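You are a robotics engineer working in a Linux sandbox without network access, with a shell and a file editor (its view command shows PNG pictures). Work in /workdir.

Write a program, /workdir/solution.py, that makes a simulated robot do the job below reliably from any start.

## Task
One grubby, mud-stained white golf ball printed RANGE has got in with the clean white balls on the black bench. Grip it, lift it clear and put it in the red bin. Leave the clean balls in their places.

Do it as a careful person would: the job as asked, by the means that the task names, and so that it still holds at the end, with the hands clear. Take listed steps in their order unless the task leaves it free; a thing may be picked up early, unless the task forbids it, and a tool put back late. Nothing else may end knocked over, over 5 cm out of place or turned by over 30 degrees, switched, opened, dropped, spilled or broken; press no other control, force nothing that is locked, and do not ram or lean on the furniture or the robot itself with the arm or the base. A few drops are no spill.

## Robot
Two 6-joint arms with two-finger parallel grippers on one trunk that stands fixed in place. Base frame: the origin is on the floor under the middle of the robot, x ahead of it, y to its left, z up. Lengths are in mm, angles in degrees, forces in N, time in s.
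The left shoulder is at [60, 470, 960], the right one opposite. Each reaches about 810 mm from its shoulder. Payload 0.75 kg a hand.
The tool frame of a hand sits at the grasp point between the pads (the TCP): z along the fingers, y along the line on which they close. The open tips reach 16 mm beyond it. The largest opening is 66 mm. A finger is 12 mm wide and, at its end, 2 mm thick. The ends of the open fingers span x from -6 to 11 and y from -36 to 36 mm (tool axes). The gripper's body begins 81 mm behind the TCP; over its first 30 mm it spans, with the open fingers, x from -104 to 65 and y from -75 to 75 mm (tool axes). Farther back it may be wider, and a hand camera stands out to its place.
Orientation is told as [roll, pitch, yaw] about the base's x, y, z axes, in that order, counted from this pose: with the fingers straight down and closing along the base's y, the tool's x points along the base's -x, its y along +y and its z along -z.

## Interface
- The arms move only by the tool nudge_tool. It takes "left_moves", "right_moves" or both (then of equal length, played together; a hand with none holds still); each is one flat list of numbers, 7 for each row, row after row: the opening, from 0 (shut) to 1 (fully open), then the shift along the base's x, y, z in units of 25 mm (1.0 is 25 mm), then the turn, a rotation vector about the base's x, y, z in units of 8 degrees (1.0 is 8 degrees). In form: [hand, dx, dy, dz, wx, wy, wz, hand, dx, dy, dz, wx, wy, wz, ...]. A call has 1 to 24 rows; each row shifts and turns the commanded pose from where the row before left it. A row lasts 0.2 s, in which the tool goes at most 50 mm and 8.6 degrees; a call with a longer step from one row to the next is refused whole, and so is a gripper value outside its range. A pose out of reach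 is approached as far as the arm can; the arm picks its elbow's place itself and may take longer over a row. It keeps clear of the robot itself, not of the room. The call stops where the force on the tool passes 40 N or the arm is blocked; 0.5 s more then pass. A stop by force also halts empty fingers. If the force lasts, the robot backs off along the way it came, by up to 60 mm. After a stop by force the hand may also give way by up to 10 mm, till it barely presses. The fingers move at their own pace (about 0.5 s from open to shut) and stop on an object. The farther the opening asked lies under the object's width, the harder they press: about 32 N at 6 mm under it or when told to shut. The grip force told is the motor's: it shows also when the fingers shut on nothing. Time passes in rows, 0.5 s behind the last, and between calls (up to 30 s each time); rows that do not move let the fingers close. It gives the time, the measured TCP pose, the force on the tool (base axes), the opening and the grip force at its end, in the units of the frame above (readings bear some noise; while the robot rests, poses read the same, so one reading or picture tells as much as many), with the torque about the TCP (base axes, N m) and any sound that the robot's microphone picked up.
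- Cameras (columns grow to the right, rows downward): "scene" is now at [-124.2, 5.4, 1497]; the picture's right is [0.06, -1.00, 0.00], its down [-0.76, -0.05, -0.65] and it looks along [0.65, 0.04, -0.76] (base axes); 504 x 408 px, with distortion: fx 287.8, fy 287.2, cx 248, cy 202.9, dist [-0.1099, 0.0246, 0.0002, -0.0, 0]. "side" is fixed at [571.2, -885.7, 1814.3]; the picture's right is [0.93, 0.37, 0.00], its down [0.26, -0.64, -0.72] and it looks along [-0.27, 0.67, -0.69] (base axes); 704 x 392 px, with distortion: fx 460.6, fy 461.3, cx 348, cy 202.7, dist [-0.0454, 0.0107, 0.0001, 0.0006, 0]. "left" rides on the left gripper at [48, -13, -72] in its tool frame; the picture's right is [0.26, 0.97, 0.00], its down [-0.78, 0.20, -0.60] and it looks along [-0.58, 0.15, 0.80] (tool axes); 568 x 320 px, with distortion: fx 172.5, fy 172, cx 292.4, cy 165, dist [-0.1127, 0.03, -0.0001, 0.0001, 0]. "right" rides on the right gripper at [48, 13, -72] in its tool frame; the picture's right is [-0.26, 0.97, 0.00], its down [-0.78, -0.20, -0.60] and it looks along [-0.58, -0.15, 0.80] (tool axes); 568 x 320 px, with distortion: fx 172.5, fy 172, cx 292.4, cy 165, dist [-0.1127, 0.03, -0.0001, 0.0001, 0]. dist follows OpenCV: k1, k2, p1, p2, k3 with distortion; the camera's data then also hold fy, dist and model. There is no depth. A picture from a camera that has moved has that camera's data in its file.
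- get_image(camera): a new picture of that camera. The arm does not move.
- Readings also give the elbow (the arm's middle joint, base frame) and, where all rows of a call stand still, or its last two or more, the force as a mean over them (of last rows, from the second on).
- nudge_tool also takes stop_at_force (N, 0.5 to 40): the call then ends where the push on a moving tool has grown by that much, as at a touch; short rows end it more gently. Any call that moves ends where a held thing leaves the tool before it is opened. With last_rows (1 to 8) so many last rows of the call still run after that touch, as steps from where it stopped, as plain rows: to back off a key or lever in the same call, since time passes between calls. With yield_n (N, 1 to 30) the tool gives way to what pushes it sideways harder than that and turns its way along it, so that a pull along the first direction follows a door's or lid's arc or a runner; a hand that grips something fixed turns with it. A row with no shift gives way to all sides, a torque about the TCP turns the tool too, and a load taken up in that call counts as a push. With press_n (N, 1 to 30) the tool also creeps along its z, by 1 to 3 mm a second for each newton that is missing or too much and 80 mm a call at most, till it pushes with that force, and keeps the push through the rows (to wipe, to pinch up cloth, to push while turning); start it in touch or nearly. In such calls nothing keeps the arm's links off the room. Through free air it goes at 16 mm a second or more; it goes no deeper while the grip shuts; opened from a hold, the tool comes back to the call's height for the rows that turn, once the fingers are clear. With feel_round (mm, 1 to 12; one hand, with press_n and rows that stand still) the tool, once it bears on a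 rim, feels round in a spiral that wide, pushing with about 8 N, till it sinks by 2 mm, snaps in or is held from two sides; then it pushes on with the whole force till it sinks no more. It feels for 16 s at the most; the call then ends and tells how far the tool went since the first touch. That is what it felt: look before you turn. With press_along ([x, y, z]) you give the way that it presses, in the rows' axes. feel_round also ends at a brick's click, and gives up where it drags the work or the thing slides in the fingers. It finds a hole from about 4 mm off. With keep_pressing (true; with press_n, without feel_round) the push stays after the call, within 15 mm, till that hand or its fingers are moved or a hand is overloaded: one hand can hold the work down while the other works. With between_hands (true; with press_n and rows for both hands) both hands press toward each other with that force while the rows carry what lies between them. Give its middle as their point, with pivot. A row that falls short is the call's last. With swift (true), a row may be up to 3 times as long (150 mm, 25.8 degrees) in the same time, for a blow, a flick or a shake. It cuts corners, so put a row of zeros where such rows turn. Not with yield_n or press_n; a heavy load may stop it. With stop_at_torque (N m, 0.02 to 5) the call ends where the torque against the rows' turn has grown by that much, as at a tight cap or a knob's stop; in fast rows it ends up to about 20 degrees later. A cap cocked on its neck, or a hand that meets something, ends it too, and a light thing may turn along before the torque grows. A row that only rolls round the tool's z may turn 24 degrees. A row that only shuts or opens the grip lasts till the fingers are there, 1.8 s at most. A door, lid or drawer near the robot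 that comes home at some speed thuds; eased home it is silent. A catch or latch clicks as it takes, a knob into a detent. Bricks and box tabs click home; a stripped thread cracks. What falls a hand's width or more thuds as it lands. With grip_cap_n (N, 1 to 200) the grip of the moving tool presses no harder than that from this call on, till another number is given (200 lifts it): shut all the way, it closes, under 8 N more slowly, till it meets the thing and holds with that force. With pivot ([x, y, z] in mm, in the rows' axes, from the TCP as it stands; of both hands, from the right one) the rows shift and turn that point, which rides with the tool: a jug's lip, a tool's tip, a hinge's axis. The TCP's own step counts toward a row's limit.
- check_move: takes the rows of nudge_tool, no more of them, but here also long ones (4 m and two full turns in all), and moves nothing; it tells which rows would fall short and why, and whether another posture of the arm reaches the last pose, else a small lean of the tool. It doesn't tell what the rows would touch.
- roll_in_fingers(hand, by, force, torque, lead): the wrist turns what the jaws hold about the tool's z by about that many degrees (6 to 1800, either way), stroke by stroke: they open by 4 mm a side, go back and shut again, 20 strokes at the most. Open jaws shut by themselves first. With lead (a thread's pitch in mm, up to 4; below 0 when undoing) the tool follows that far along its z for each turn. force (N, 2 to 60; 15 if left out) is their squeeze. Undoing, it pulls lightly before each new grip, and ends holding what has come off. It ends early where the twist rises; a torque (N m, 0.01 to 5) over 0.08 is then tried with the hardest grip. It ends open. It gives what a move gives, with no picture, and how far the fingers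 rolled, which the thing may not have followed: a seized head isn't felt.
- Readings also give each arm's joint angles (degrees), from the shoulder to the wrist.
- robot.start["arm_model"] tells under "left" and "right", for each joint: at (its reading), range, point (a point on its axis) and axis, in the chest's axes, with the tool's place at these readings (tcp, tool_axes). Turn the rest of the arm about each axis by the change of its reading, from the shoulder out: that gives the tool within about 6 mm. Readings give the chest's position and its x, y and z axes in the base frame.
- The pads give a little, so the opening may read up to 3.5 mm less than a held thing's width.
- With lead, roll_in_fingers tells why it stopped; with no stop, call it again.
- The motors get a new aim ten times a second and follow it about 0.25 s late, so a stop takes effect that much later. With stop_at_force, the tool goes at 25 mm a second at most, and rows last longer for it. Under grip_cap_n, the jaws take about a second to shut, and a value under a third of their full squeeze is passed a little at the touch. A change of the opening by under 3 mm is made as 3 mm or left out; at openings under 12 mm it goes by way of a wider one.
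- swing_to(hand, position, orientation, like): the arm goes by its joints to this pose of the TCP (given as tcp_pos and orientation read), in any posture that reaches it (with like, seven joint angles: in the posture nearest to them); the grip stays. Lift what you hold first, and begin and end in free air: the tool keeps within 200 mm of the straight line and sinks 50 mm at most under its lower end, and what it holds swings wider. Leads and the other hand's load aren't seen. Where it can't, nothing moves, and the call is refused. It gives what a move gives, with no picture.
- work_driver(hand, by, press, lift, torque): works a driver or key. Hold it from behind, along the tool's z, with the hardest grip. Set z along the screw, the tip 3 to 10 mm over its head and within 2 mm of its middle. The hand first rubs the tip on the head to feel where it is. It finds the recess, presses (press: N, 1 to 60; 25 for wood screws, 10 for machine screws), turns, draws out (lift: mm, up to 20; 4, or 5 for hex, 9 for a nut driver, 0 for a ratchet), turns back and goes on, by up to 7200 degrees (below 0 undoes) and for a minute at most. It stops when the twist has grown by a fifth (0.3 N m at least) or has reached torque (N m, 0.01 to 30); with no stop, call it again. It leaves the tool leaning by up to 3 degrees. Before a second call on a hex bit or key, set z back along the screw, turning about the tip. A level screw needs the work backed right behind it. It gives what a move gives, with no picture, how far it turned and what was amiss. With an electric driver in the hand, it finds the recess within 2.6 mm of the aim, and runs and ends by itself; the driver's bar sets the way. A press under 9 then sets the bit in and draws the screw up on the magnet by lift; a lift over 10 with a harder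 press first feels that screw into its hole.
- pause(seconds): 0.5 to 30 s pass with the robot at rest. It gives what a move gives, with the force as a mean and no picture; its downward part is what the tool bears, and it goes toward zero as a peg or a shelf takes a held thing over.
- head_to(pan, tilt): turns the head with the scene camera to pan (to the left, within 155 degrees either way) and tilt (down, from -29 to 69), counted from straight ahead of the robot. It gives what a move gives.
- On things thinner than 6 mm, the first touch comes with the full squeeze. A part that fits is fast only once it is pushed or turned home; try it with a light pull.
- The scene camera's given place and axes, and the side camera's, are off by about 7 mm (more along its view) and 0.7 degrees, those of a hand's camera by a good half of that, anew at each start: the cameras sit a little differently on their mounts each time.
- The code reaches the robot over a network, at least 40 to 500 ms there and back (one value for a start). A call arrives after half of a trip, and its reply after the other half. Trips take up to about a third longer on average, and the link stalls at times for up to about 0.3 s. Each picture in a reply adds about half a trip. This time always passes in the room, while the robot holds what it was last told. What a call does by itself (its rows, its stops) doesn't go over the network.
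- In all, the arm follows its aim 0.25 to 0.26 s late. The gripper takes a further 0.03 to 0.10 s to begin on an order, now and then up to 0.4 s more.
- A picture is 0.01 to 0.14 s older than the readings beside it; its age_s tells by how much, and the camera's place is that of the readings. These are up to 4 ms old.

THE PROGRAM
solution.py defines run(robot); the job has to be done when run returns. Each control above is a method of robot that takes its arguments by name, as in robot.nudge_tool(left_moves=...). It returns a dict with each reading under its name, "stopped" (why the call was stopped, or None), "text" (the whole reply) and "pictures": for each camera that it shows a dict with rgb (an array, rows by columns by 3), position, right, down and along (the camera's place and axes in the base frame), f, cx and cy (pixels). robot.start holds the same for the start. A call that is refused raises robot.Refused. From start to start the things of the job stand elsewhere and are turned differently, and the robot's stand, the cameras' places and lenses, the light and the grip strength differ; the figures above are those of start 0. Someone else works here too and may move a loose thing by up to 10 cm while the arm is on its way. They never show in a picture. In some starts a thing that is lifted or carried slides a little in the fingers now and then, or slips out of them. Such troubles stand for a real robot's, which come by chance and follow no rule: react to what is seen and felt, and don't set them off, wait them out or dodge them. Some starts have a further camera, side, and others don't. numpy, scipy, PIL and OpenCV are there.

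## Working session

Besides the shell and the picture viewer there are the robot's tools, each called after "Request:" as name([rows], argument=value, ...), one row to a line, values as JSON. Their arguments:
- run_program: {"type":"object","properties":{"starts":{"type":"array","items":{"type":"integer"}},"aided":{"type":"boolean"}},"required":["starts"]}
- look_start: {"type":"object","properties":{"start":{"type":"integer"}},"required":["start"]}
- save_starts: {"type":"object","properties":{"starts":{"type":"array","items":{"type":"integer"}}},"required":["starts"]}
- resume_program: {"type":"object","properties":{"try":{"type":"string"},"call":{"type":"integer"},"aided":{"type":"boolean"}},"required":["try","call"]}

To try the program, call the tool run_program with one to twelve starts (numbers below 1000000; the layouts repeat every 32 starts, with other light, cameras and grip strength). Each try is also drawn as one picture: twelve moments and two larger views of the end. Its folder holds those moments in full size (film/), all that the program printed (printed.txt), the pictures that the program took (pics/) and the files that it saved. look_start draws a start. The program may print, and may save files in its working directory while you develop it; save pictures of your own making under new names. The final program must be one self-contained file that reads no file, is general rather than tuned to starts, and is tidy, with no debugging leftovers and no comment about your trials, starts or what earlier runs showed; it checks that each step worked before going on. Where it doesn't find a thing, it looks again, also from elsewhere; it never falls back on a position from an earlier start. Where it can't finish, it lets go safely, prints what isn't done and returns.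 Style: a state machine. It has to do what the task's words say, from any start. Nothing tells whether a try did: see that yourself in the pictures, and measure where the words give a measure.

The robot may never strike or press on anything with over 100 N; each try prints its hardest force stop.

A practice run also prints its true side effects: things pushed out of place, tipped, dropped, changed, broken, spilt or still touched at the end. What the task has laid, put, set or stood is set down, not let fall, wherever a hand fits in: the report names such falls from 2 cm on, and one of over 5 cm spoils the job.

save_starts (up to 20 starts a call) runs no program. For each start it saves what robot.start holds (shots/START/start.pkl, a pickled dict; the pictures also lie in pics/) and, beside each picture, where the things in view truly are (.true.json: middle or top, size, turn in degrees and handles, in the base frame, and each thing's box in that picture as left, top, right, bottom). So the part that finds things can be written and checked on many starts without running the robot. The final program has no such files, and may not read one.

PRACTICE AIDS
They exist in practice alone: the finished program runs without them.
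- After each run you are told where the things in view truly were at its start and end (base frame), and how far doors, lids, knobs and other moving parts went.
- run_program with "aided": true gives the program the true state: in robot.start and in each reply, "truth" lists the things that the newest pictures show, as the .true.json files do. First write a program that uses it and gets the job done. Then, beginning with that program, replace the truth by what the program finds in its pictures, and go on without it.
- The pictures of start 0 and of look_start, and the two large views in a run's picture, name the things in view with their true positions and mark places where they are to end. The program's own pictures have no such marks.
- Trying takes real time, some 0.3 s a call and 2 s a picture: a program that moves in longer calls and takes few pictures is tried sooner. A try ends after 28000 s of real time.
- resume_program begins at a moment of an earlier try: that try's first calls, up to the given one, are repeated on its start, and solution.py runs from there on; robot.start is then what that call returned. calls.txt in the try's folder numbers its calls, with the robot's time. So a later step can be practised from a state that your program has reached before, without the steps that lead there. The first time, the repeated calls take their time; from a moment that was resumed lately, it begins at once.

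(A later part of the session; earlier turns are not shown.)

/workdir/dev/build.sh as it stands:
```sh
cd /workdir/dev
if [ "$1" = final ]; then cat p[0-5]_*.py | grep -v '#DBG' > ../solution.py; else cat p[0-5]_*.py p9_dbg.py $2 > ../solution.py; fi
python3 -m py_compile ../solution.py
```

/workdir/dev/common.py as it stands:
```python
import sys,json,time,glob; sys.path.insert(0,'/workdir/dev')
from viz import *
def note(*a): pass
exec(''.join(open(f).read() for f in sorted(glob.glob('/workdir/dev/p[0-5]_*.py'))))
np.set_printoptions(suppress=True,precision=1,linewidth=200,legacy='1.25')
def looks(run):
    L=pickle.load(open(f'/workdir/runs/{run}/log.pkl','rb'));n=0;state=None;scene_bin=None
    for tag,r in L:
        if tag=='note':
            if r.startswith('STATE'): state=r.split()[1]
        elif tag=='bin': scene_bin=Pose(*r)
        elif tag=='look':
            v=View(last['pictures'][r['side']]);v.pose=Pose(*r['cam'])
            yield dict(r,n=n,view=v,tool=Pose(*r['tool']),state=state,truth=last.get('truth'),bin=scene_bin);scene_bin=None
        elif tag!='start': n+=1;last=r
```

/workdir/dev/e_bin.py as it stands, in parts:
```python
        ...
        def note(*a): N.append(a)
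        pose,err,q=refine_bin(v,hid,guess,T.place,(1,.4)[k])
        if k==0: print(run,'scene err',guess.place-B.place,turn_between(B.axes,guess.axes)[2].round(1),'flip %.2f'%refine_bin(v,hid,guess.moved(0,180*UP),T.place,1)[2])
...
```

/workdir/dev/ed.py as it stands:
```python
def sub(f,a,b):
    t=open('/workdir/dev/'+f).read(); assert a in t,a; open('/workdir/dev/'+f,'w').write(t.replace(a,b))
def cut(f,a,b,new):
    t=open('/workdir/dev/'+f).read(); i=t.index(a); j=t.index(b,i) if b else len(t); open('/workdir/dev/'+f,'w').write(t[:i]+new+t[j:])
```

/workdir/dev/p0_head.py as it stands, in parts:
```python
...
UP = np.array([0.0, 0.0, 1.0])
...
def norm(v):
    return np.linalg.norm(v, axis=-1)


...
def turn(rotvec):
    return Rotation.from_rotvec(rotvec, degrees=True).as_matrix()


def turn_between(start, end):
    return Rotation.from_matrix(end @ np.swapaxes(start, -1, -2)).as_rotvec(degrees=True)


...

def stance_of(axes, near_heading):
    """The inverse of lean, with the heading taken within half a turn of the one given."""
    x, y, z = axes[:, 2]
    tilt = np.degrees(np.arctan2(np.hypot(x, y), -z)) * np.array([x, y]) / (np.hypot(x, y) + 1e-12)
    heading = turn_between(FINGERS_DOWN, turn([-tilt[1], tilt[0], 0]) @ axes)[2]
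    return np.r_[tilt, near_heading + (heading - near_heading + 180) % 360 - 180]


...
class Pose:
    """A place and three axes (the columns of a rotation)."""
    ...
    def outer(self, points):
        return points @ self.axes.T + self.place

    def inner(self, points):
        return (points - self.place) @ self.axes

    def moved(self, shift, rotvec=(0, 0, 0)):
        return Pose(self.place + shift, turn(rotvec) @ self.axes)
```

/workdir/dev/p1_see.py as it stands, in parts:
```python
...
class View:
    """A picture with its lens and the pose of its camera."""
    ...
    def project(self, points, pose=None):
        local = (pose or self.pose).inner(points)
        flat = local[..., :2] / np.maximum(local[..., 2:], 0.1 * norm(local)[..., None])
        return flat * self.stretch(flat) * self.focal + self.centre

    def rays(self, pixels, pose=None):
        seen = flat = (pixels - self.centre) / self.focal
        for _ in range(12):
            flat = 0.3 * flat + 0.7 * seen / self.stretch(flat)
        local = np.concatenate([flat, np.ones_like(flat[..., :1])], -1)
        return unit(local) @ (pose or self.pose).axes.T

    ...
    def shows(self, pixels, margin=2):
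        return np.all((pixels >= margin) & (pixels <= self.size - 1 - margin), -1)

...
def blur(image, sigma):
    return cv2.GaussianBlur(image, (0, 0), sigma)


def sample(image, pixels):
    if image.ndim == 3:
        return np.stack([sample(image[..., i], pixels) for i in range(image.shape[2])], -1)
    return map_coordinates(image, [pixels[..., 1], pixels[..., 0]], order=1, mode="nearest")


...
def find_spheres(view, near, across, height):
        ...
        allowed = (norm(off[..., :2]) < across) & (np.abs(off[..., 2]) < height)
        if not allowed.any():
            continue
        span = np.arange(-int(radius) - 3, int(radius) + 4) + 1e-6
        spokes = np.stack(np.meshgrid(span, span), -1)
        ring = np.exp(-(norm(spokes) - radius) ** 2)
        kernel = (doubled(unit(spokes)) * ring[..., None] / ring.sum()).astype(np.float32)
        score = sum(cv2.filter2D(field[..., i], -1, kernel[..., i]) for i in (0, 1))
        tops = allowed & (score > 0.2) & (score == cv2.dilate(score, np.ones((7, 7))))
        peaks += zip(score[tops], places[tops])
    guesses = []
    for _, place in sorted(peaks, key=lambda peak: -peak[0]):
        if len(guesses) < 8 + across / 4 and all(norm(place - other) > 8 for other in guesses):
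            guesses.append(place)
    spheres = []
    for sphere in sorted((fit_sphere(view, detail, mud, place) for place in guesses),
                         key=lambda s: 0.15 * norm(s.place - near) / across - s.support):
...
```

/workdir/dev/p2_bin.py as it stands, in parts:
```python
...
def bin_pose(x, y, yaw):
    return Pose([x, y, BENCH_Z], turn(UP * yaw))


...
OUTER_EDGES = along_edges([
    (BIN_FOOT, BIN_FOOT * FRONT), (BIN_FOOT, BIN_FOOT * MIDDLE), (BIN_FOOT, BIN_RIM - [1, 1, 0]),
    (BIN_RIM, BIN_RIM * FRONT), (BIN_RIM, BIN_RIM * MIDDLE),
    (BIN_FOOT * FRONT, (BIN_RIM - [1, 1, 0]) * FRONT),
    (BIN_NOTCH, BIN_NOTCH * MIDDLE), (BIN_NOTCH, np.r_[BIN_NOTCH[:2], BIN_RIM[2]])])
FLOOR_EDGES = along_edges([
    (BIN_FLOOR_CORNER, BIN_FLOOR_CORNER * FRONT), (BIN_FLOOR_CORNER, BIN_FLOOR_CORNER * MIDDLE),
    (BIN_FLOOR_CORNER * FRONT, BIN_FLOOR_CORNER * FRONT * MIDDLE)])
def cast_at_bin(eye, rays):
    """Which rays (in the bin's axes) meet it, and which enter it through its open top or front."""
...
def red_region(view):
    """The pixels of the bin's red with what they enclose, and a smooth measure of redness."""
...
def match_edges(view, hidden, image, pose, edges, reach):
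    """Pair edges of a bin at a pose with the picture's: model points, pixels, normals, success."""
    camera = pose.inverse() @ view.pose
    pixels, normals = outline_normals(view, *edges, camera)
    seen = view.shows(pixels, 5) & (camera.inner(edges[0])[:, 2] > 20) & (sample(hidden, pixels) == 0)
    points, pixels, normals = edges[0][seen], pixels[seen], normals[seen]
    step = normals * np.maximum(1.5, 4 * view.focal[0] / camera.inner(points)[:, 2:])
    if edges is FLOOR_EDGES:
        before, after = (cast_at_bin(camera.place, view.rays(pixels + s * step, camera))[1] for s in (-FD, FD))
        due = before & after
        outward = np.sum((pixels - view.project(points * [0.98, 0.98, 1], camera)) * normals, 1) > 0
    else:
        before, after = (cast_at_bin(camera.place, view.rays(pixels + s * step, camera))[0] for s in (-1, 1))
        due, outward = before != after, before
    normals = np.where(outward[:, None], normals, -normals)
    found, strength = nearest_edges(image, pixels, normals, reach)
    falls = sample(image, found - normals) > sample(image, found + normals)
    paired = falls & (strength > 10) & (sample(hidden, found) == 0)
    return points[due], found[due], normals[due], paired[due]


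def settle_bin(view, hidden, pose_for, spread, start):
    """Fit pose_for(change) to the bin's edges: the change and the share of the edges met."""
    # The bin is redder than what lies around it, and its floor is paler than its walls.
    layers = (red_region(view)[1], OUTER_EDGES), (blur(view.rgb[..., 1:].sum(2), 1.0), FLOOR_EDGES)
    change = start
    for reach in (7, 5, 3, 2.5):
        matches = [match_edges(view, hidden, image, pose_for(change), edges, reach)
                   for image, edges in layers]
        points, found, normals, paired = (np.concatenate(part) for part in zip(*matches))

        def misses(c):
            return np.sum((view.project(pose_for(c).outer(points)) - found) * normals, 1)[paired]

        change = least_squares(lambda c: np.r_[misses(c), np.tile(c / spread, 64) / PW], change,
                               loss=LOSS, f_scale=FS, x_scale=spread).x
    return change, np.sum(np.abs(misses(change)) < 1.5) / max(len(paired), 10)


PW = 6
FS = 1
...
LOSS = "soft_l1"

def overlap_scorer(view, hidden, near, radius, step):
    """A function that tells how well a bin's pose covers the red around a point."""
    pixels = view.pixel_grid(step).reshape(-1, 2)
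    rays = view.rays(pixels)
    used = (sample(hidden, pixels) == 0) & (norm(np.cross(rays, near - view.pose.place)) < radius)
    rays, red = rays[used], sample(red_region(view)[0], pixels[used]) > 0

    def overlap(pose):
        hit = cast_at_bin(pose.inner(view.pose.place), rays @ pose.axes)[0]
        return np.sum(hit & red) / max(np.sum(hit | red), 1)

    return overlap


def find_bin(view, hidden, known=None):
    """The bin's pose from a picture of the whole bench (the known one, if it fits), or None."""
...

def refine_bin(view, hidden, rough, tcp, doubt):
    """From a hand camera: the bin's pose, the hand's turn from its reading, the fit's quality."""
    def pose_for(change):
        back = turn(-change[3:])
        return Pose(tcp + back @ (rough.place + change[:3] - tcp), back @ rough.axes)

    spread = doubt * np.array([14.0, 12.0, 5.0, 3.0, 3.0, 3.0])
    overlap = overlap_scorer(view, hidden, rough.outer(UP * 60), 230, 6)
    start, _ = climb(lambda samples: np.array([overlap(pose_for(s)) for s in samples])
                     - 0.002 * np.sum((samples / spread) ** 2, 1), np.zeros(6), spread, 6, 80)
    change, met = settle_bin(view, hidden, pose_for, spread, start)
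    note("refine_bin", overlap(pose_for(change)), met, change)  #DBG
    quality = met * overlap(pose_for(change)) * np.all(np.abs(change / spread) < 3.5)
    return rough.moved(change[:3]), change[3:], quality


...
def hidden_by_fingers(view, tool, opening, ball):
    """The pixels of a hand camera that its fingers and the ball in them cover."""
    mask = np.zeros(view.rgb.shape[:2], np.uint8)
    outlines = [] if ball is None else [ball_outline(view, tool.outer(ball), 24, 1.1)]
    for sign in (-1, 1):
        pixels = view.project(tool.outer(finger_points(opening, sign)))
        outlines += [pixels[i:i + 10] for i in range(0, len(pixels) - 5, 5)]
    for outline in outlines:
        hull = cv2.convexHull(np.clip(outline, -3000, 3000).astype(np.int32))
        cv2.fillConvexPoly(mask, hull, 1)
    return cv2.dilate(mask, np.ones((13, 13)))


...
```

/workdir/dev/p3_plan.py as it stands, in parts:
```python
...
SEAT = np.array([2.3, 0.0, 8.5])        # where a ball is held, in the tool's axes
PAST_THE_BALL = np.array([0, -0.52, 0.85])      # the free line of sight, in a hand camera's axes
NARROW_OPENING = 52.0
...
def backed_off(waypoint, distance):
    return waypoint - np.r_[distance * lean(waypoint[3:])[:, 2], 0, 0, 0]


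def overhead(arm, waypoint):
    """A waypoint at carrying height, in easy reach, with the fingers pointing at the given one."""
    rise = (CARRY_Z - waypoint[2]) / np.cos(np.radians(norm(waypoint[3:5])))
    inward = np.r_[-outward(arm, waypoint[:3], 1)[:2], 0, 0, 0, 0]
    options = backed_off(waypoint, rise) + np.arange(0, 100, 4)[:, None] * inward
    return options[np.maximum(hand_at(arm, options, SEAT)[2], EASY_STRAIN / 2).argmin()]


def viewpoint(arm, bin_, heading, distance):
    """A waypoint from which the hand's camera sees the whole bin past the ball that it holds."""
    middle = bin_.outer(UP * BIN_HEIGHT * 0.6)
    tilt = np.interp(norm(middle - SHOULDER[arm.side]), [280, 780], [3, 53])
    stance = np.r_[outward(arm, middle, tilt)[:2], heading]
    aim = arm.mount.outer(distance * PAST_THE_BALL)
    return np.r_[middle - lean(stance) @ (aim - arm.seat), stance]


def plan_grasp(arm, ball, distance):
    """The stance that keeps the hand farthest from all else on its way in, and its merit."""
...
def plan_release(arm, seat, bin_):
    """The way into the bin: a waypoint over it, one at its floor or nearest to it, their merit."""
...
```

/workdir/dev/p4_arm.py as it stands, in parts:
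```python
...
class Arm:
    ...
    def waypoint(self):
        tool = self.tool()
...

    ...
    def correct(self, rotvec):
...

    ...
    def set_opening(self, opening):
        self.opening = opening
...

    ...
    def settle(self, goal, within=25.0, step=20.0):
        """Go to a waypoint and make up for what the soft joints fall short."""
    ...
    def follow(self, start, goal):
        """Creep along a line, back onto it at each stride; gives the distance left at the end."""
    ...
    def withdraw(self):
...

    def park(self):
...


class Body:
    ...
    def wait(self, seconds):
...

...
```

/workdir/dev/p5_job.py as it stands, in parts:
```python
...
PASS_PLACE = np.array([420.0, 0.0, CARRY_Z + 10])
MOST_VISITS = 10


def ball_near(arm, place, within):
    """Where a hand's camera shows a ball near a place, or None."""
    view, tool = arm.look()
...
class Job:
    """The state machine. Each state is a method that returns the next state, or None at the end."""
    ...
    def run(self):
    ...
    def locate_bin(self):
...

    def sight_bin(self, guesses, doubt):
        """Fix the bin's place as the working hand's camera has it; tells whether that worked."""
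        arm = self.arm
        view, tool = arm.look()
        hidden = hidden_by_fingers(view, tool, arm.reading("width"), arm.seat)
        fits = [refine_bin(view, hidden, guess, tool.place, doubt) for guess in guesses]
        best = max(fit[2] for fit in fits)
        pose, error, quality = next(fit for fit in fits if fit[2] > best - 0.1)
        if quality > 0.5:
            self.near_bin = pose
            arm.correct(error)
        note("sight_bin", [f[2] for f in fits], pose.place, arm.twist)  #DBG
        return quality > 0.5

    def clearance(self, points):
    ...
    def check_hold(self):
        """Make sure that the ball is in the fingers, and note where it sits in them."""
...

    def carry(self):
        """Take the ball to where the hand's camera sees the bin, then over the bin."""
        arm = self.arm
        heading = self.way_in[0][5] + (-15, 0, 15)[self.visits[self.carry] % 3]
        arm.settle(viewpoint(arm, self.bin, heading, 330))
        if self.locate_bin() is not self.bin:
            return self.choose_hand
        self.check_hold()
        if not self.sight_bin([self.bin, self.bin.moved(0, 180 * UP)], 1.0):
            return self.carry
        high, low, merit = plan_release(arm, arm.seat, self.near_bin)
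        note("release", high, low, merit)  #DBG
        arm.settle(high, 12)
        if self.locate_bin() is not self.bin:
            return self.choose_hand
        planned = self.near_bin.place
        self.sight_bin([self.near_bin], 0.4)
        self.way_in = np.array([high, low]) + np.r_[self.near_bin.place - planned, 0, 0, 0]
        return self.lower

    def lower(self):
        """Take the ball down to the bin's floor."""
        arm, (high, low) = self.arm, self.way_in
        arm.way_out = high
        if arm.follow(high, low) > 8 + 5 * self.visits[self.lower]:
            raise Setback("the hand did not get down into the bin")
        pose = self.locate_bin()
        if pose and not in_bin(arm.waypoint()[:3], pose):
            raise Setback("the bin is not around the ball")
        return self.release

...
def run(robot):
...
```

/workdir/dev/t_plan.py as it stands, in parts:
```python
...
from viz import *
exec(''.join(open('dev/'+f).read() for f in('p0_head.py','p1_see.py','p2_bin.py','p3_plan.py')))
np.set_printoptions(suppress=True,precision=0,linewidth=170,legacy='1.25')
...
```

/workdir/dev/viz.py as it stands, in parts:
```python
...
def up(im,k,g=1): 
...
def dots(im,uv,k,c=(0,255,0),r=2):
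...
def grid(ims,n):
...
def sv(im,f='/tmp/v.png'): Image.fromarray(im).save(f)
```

```bash
cd /workdir && export OMP_NUM_THREADS=1; sed -i 's/^PW = 6/PW = 10/; s/^FS = 1/FS = 0.7/; s/^LOSS = .*/LOSS = "cauchy"/' dev/p2_bin.py; cat > dev/v_ds.py <<'E'
exec(open('dev/common.py').read())
D=pickle.load(open('/tmp/ds.pkl','rb'));TW=pickle.load(open('/tmp/tw.pkl','rb'));ims=[]
for i,d in enumerate(D):
    if f"{d['run']}:{d['n']}" not in sys.argv[1:]: continue
    rng=np.random.default_rng(i)
    v=View(d['pic']);T=Pose(*d['raw']);m=Pose(*d['mount']);v.pose=T@m;hid=hidden_by_fingers(v,T,d['width'],d['seat']);B=bin_pose(*d['bin'])
    g=B.moved(np.r_[rng.normal(0,[14,10]),0],UP*rng.normal(0,1.2))
    pose,err,q=refine_bin(v,hid,g,T.place,1);T=T.moved(0,err);print(d['run'],pose.inner(T.outer(d['seat']))-B.inner(d['ball']),q)
    ax=turn(TW[i][:3])@d['raw'][1]
    for P,TT in((pose,T),(B,Pose(d['ball']-ax@d['seat'],ax))):
        v.pose=TT@m;k=2.5
        im=up((v.rgb+hid[...,None]*np.array([0,0,40])).clip(0,255),k,.8)
        for image,e in ((red_region(v)[1], OUTER_EDGES), (blur(v.rgb[..., 1:].sum(2), 1.0), FLOOR_EDGES)):
            p,f,n,ok=match_edges(v,hid,image,P,e,3);dots(im,f[ok],k,(0,0,255),1);dots(im,v.project(P.outer(p)),k,r=1)
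        ims.append(im[:360,330:1160])
sv(grid(ims,2))
E
python3 dev/v_ds.py 011_start2:34 011_start11:67 011_start13:54 011_start32:51
```

```text
011_start11 [ 6.1 -8.5 -0.7] 0.9352729798284818
011_start13 [-2.5 -6.4  5.9] 0.8810187027457222
011_start2 [-0.5  2.1 -1.7] 0.8527752042449255
011_start32 [ 2.4 -1.4  0.8] 0.8875283446712018
```

View /tmp/v.png

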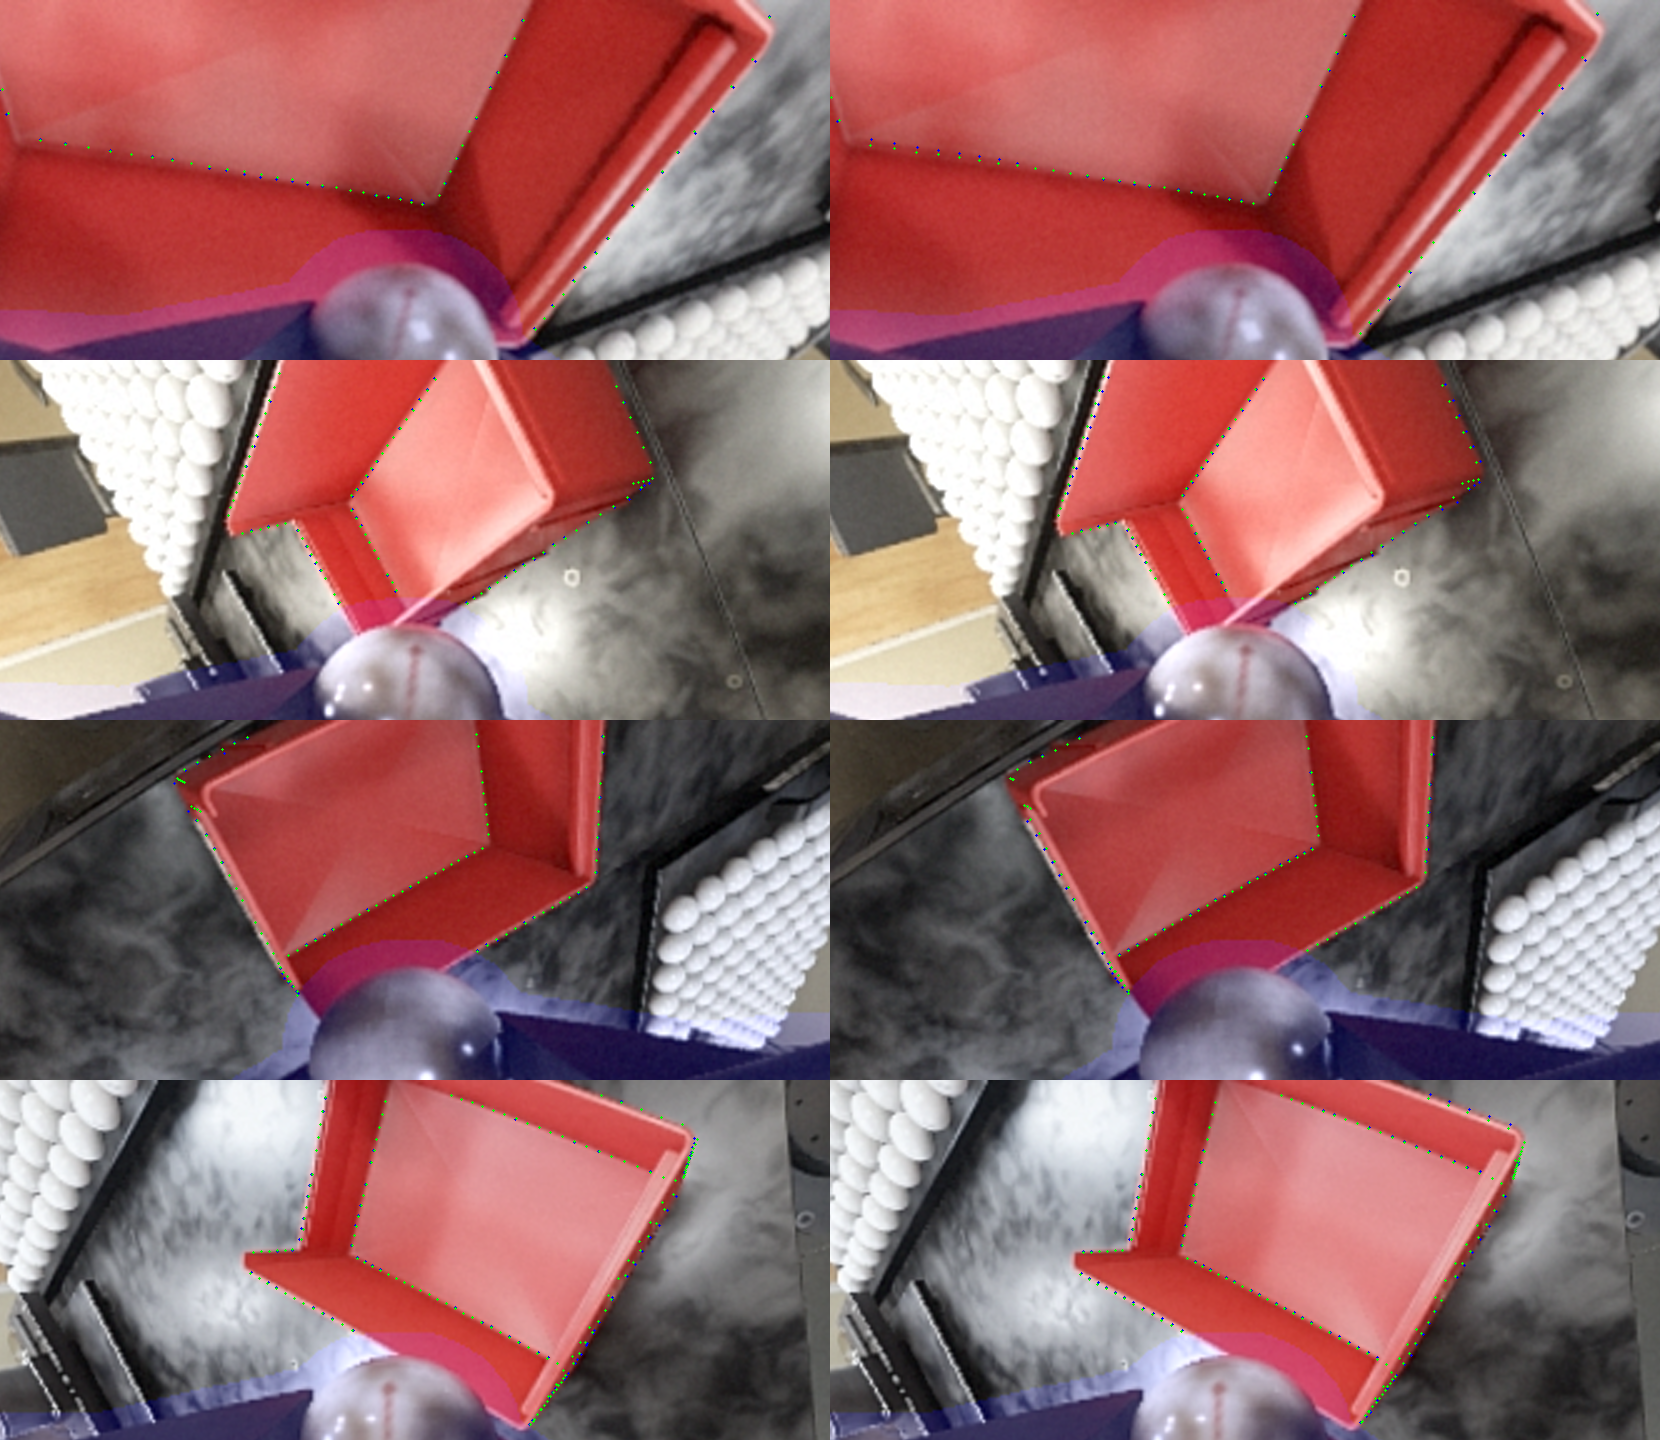

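```bash
cd /workdir && export OMP_NUM_THREADS=1; python3 - <<'E'
exec(open('dev/ed.py').read())
cut('p2_bin.py','PW = 10','def overlap_scorer','')
sub('p2_bin.py','''        change = least_squares(lambda c: np.r_[misses(c), np.tile(c / spread, 64) / PW], change,
                               loss=LOSS, f_scale=FS, x_scale=spread).x''','''        # The prior comes in many small parts, so that the robust loss does not weaken it.
        change = least_squares(lambda c: np.r_[misses(c), np.tile(c / spread, 150) / 15], change,
                               loss="cauchy", f_scale=0.7, x_scale=spread).x''')
cut('p2_bin.py','    seen = view.shows(pixels, 5) & (camera.inner(edges[0])','    normals = np.where(outward','''    depth = camera.inner(edges[0])[:, 2]
    seen = view.shows(pixels, 5) & (depth > 20) & (sample(hidden, pixels) == 0)
    points, pixels, normals = edges[0][seen], pixels[seen], normals[seen]
    step = normals * np.maximum(1.5, 4 * view.focal[0] / depth[seen, None])

    def cast(steps):
        return cast_at_bin(camera.place, view.rays(pixels + steps * step, camera))

    if edges is FLOOR_EDGES:
        due = cast(-4)[1] & cast(4)[1]
        outward = np.sum((pixels - view.project(points * [0.98, 0.98, 1], camera)) * normals, 1) > 0
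    else:
        outward = cast(-1)[0]
        due = outward != cast(1)[0]
''')
sub('p2_bin.py','np.ones((13, 13))','np.ones((7, 7))')
sub('p2_bin.py','def refine_bin(view, hidden, rough, tcp, doubt):','def refine_bin(view, hidden, rough, tcp, spread):')
sub('p2_bin.py','''    spread = doubt * np.array([14.0, 12.0, 5.0, 3.0, 3.0, 3.0])
''','')
sub('p2_bin.py','< 3.5)','< 4)')
sub('p5_job.py','''MOST_VISITS = 10
''','''MOST_VISITS = 10
# How far off the bin's place and the hand's turn may be before and after a first sighting.
HEAD_DOUBT = np.array([14.0, 11.0, 4.0, 3.0, 3.0, 3.0])
HAND_DOUBT = np.array([5.0, 5.0, 4.0, 1.8, 1.8, 1.5])
''')
sub('p5_job.py','''        pose, error, quality = next(fit for fit in fits if fit[2] > best - 0.1)
        if quality > 0.5:
            self.near_bin = pose
            arm.correct(error)
        note("sight_bin", [f[2] for f in fits], pose.place, arm.twist)  #DBG
        return quality > 0.5
''','''        pose, error, quality = next(fit for fit in fits if fit[2] > best - 0.15)
        note("sight_bin", [f[2] for f in fits], pose.place, arm.twist + error)  #DBG
        if quality < max(0.75 - 0.05 * self.visits[self.carry], 0.45):
            return False
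        self.near_bin = pose
        arm.correct(error)
        return True
''')
cut('p5_job.py','''    def carry(self):''','''    def lower''','''    def carry(self):
        """Take the ball to where the hand's camera sees the whole bin."""
        heading = self.way_in[0][5] + (-20, 0, 20)[self.visits[self.carry] % 3]
        self.arm.settle(viewpoint(self.arm, self.bin, heading), 12)
        if self.locate_bin() is not self.bin:
            return self.choose_hand
        self.check_hold()
        either_way_round = [self.bin, self.bin.moved(0, 180 * UP)]
        return self.aim if self.sight_bin(either_way_round, HEAD_DOUBT) else self.carry

    def aim(self):
        """Hold the ball over the bin and look at the bin once more from there."""
        arm, planned = self.arm, self.near_bin
        high, low, merit = plan_release(arm, arm.seat, planned)
        note("release", high, low, merit)  #DBG
        arm.settle(high, 12, 14)
        if self.locate_bin() is not self.bin:
            return self.choose_hand
        if not self.sight_bin([planned], HAND_DOUBT):
            return self.carry
        shift = self.near_bin.place - planned.place
        self.way_in = np.array([high, low]) + np.r_[shift, 0, 0, 0]
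        return self.lower if norm(shift) < 8 + 2 * self.visits[self.aim] else self.aim

''')
sub('p3_plan.py','heading, distance):','heading):')
sub('p3_plan.py','arm.mount.outer(distance * PAST_THE_BALL)','arm.mount.outer(PAST_THE_BALL)')
sub('p3_plan.py','''np.array([0, -0.52, 0.85])      # the free line of sight, in a hand camera's axes''','''np.array([0.0, -160.0, 290.0])      # a point in free sight, in a hand camera's axes''')
sub('e_ds.py','T.place,1)','T.place,HEAD_DOUBT)')
sub('e_bin.py','(1,.4)[k]','(HEAD_DOUBT,HAND_DOUBT)[k]');sub('e_bin.py','T.place,1)','T.place,HEAD_DOUBT)')
cut('e_bin.py',"        im=up(",None,"")
sub('sum.py',"car low","car aim low")
E
python3 dev/e_ds.py | tail -3; python3 dev/e_bin.py 011
cat > dev/e_scene.py <<'E'
exec(open('dev/common.py').read())
import os
from multiprocessing import Pool
def one(d):
    global note
    L=pickle.load(open(d+'/log.pkl','rb'));N=[]
    def note(*a): N.append(a)
    r=next(r for t,r in L if t=='get_image');bt=next(t for t in r['truth'] if 'bin' in t['name']);B=bin_pose(*bt['centre'][:2],bt['yaw'])
    v=View(r['pictures']['scene']);b=find_bin(v,np.zeros(v.rgb.shape[:2],np.uint8))
    return '%s %s %s %.2f %.2f'%(d[5:],b and (b.place-B.place)[:2].round(),b and turn_between(B.axes,b.axes)[2].round(1),N[0][1],N[0][2])
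with Pool() as p: print(' | '.join(p.map(one,sorted(sum((glob.glob(f'runs/{a}*') for a in sys.argv[1:]),[])))))
E
python3 dev/e_scene.py 008 009 010 011
```

```text
0 [ 4.3  6.3 10.  16.4] [0.9 1.3 1.8 2.6]
1 [ 2.3  3.5  4.7 10.1] [0.7 1.1 1.4 2.6]
0.12983899478670918
011_start11 scene err [21.6  6.3  0. ] -1.7 flip 0.62
    63 ov 0.97 met 0.96 q 0.94 bin err [ 2.2  1.2 -5.2] ball in bin err [-0.1 -0.8 -0.3] read err [ 3.4  4.5 -5.5] tw [-2.7 -0.2  0.3]
    67 ov 0.98 met 0.93 q 0.91 bin err [ 8.6  2.6 -6.5] ball in bin err [ 3.8 -4.8  1. ] read err [ 2.3  2.6 -5.5] tw [-1.8 -1.   1.7]
011_start13 scene err [13.6  1.   0. ] -0.4 flip 0.68
    54 ov 0.91 met 0.98 q 0.89 bin err [-7.7  2.6 -0. ] ball in bin err [-3.3 -5.5  5.6] read err [-1.5  0.   5.6] tw [ 3.8  1.4 -1.7]
    57 ov 0.99 met 1.00 q 0.99 bin err [-2.6  0.7  5.4] ball in bin err [0.9 0.2 2. ] read err [-2.8  1.5  7.3] tw [ 4.3 -0.  -2.6]
011_start19 scene err [-2.4 12.   0. ] -0.0 flip 0.66
    63 ov 0.96 met 0.95 q 0.91 bin err [ 1.1  0.2 -0.6] ball in bin err [-1.2 -1.3 -0.7] read err [ 1.9 -1.4 -1.3] tw [-1.3  0.6 -2.8]
    67 ov 0.99 met 0.96 q 0.95 bin err [ 0.3 -2.2  0.8] ball in bin err [-1.7 -0.2 -0.7] read err [-0.3 -3.8  0.1] tw [-1.3  0.9 -1.2]
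011_start2 scene err [ 9.9 -7.2  0. ] -0.2 flip 0.75
    34 ov 0.98 met 0.89 q 0.87 bin err [ 0.5 -0.8  0.8] ball in bin err [-0.7  2.2 -1.6] read err [-0.4  1.6 -0.8] tw [-0.6 -0.8 -0.3]
    38 ov 0.98 met 0.94 q 0.91 bin err [ 0.5  0.8 -0.2] ball in bin err [-0.2  0.2 -0.2] read err [ 0.2  0.9 -0.4] tw [-0.6 -0.8 -0. ]
011_start32 scene err [ 7.2 -7.2  0. ] 1.3 flip 0.80
    51 ov 0.98 met 0.91 q 0.90 bin err [-0.3  7.9 -3.3] ball in bin err [ 2.6 -1.1  0.5] read err [ 0.3  7.5 -2.8] tw [ 3.1 -5.2  0.5]
    55 ov 0.98 met 0.98 q 0.96 bin err [-1.7  8.9  4.6] ball in bin err [-1.  -0.7 -0.2] read err [-2.2  6.2  4.4] tw [ 2.7 -5.4  0.3]
011_start33 scene err [10.2  5.5  0. ] -0.1 flip 0.62
    59 ov 0.97 met 0.94 q 0.91 bin err [-1.9 -0.6  1.6] ball in bin err [-0.5  0.7 -0.5] read err [-1.   0.3  1.1] tw [ 4.2 -3.1 -1.7]
    63 ov 0.97 met 0.96 q 0.93 bin err [ 1.  -0.  -1.6] ball in bin err [-3.9  1.7  2.2] read err [2.4 4.  0.7] tw [ 2.8 -3.2 -2.6]
011_start41 scene err [21.6 -6.2  0. ] -0.4 flip 0.63
    59 ov 0.98 met 0.95 q 0.93 bin err [-0.  -1.5  1.3] ball in bin err [ 2.1  0.6 -1.4] read err [-0.3 -3.2 -0.1] tw [-0.1  0.6  0.5]
    63 ov 0.99 met 0.98 q 0.97 bin err [ 2.8 -4.   0.8] ball in bin err [ 1.8 -2.8 -1. ] read err [-0.6 -3.6 -0.2] tw [-0.4  0.1  1.1]
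011_start44 scene err [ 19. -11.   0.] 2.2 flip 0.52
    70 ov 0.99 met 0.98 q 0.97 bin err [ 5.6 -0.4 -3.6] ball in bin err [-3.1  1.9  1.1] read err [ 2.7  0.8 -2.5] tw [-0.7 -2.  -2.8]
    74 ov 0.99 met 1.00 q 0.99 bin err [ 7.4 -5.1  0.4] ball in bin err [-5.5 -4.6  3. ] read err [ 1.3 -1.8  3.3] tw [ 2.   1.8 -2.6]
008_start0 [-18.   4.] 0.4 0.98 0.91 | 008_start1 [-3. 10.] 0.8 0.99 0.91 | 008_start12 [1. 3.] 0.5 0.99 0.96 | 008_start13 [13. -1.] -1.3 0.94 0.83 | 008_start5 [-6.  1.] 0.3 0.99 0.97 | 008_start8 [ 9. -2.] -0.3 0.99 0.83 | 009_start10 [30.  1.] 0.3 0.98 0.97 | 009_start11 [25.  6.] -0.3 0.98 0.97 | 009_start13 [12.  0.] -1.0 0.92 0.82 | 009_start45 [18. -0.] -0.4 0.93 0.96 | 009_start6 [18. 16.] -0.4 0.96 0.96 | 009_start7 [2. 8.] 0.0 0.98 0.90 | 009_start77 [-13.   2.] 1.0 0.96 0.92 | 009_start9 [-11.  -2.] 1.1 0.98 0.99 | 010_start14 [18.  3.] 0.6 0.97 0.91 | 010_start15 [11. 16.] 1.1 0.97 0.82 | 010_start16 [14. -1.] -0.2 0.99 0.98 | 010_start17 [25. 10.] 1.2 0.92 0.80 | 010_start18 [1. 2.] -0.2 0.97 0.93 | 010_start19 [-5. 12.] 0.5 0.98 0.90 | 010_start2 [ 6. -7.] -0.0 0.97 0.91 | 010_start3 [-18.   6.] 0.9 0.97 0.97 | 010_start32 [ 3. -4.] 1.0 0.98 0.86 | 010_start33 [13.  7.] 0.4 0.99 0.94 | 010_start4 [-4.  5.] -0.8 0.97 0.94 | 010_start44 [ 13. -11.] 0.2 0.97 0.86 | 011_start11 [25.  6.] -0.5 0.94 0.95 | 011_start13 [13. -1.] -1.3 0.94 0.83 | 011_start19 [-5. 12.] 0.4 0.98 0.89 | 011_start2 [ 6. -7.] -0.0 0.97 0.91 | 011_start32 [ 3. -4.] 0.9 0.99 0.87 | 011_start33 [13.  7.] 0.4 0.98 0.93 | 011_start41 [21. -6.] 0.3 0.92 0.80 | 011_start44 [ 13. -11.] 0.2 0.97 0.86
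```

```bash
cd /workdir && sed -i 's/HEAD_DOUBT = np.array(\[14.0, 11.0/HEAD_DOUBT = np.array([16.0, 11.0/' dev/p5_job.py && sh dev/build.sh && cat > /tmp/t.py <<'E'
import glob,re
for d in sorted(glob.glob('runs/00[89]*')+glob.glob('runs/01*')):
    st=None;o=[]
    for l in open(d+'/out.txt'):
        if l.startswith('STATE'): st=l.split()[1]
        m=re.search(r' w ([\d.]+)',l)
        if m: w=m.group(1)
        if ' open 0 ' in l and (not o or not o[-1].startswith('G')): o.append('G'+w)
        if l.startswith('ball_near (([') and st in('lift','hand_over','carry') and float(w)<45:
            x=re.search(r'\[(.*?)\]',l).group(1).split();o.append('(%s,%s)%s'%(x[0],x[2],w))
    print(d[5:],*o[:7])
E
python3 /tmp/t.py
```

```text
008_start0 G40.9 (1.8,7.4)40.9 G40.9 (3.5,6.9)40.9
008_start1 G40.5 (3.1,3.8)40.5 G40.8 (1.3,8.1)40.8
008_start12 G40.6 (2.,5.8)40.6 (2.4,3.4)40.2
008_start13 G41.0 (4.1,6.9)41.0 G41.0
008_start5 G40.9 (2.6,7.7)40.9 (1.9,9.8)40.9
008_start8 G40.9 (1.9,8.8)40.9 G40.9 (1.5,8.3)40.9
009_start10 G41.2 (6.,7.1)41.2 G41.2 (2.2,7.9)41.2
009_start11 G41.0 (2.,7.4)41.0 G41.0 (2.1,7.8)41.0
009_start13 G41.0 (2.6,7.1)41.0 G40.8 (4.7,7.3)40.8
009_start45 G41.0 (3.9,8.4)41.0 G41.0 (4.,9.)41.0
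009_start6 G40.9 (4.3,7.)40.9 G40.9 (3.1,7.1)40.9
009_start7 G40.8 (4.4,7.2)40.8 G40.8 (5.6,7.5)40.8
009_start77 G41.0 (2.7,8.2)41.0 G41.0 (3.8,7.6)41.0
009_start9 G40.7 (1.1,5.4)40.7 G40.9 (2.6,7.5)40.9
010_start14 G40.6 (2.3,6.)40.6 G40.6 (2.4,3.4)40.3
010_start15 G41.0 (3.3,7.1)41.0 G41.0 (2.7,9.3)41.0
010_start16 G40.9 (3.,6.6)40.9 (3.,6.6)40.9
010_start17 G40.9 (4.,8.5)40.9 G40.8 (2.4,5.5)40.8
010_start18 G40.9 (1.6,7.4)40.9 G40.9 (0.9,6.5)40.9
010_start19 G41.0 (2.1,7.7)41.0 G41.0 (3.7,7.5)41.0
010_start2 G40.8 (3.,7.7)40.8 (3.3,7.6)40.8
010_start3 G41.0 (2.7,7.2)41.0 G41.0 (2.4,7.1)41.0
010_start32 G41.0 (1.4,7.8)41.0 G41.0 (0.6,8.7)41.0
010_start33 G41.0 (3.1,8.8)41.0 G40.8 (2.8,-1.3)38.5 (2.8,-1.3)38.5 (2.7,-0.9)38.4 (2.9,-1.5)38.4
010_start4 G41.1 (3.1,7.8)41.1 G41.1 (2.3,7.1)41.1
010_start44 G40.9 (-2.2,6.8)40.9 G40.9 (1.3,9.8)40.9
011_start11 G41.0 (2.8,6.9)41.0 G41.0 (2.5,6.9)41.0
011_start13 G41.0 (2.7,7.6)41.0 G41.0 (2.9,9.7)41.0 G41.0
011_start19 G41.0 (1.6,5.9)41.0 G41.0 (4.1,9.)41.0
011_start2 G40.8 (3.1,8.7)40.8 (3.,8.7)40.8
011_start32 G41.0 (1.5,8.5)41.0 G41.0 (0.9,7.5)41.0
011_start33 G41.0 (1.8,2.8)40.2 G40.8 (3.6,2.2)40.0
011_start41 G40.9 (2.5,5.7)40.9 G40.9 (3.6,9.)40.9
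011_start44 G40.8 (-2.3,5.2)40.7 G40.9 (1.8,8.2)40.9
```

```bash
cd /workdir && cat > dev/x_trouble.py <<'E'

_SC={440:('drop',22),497:('drop',60),362:('pass',),341:('high',),509:('lay',-95,0,921.5),368:('lay',-10,70,921.5),465:('lay',25.7,-77,968),453:('bin',)}
def _run(robot):
    sc=_SC[int(next(t for t in robot.start['truth'] if 'bin' in t['name'])['centre'][0])];note('SCENARIO',sc)
    job=Job(robot);done=[]
    def let_go(arm):
        done.append(1);arm.set_opening(52);job.body.wait(1);arm.set_opening(0)
    if sc[0]=='drop':
        def lift():
            if not done:
                a=job.arm;w=a.waypoint();a.follow(w,backed_off(w,sc[1]));let_go(a)
            return Job.lift(job)
        job.lift=lift
    if sc[0]=='pass':
        def close_in(arm,*a):
            if arm is not job.arm and not done: let_go(job.arm)
            return Job.close_in(job,arm,*a)
        job.close_in=close_in
    if sc[0]=='high':
        def lower():
            if not done: let_go(job.arm)
            return Job.lower(job)
        job.lower=lower
    if sc[0]=='bin':
        def carry():
            if not done: done.append(1);job.bin=job.bin.moved(np.array([50,-60,0]))
            return Job.carry(job)
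        job.carry=carry
    if sc[0]=='lay':
        def choose_hand():
            a=job.arm;job.ball=np.r_[job.ball[:2]+sc[1:3],sc[3]]
            low=np.r_[job.ball,plan_grasp(a,job.ball,job.clearance)[0]]
            a.settle(overhead(a,low));a.way_out=a.waypoint();a.follow(a.way_out,low);a.set_opening(52);a.withdraw();a.park()
        job.choose_hand=choose_hand;job.run();note('FRESH JOB')
        rd=job.body.readings;job=Job(robot);job.body.readings=rd
    job.run()
E
sh dev/build.sh dbg x_trouble.py
```

```text
(no output)
```

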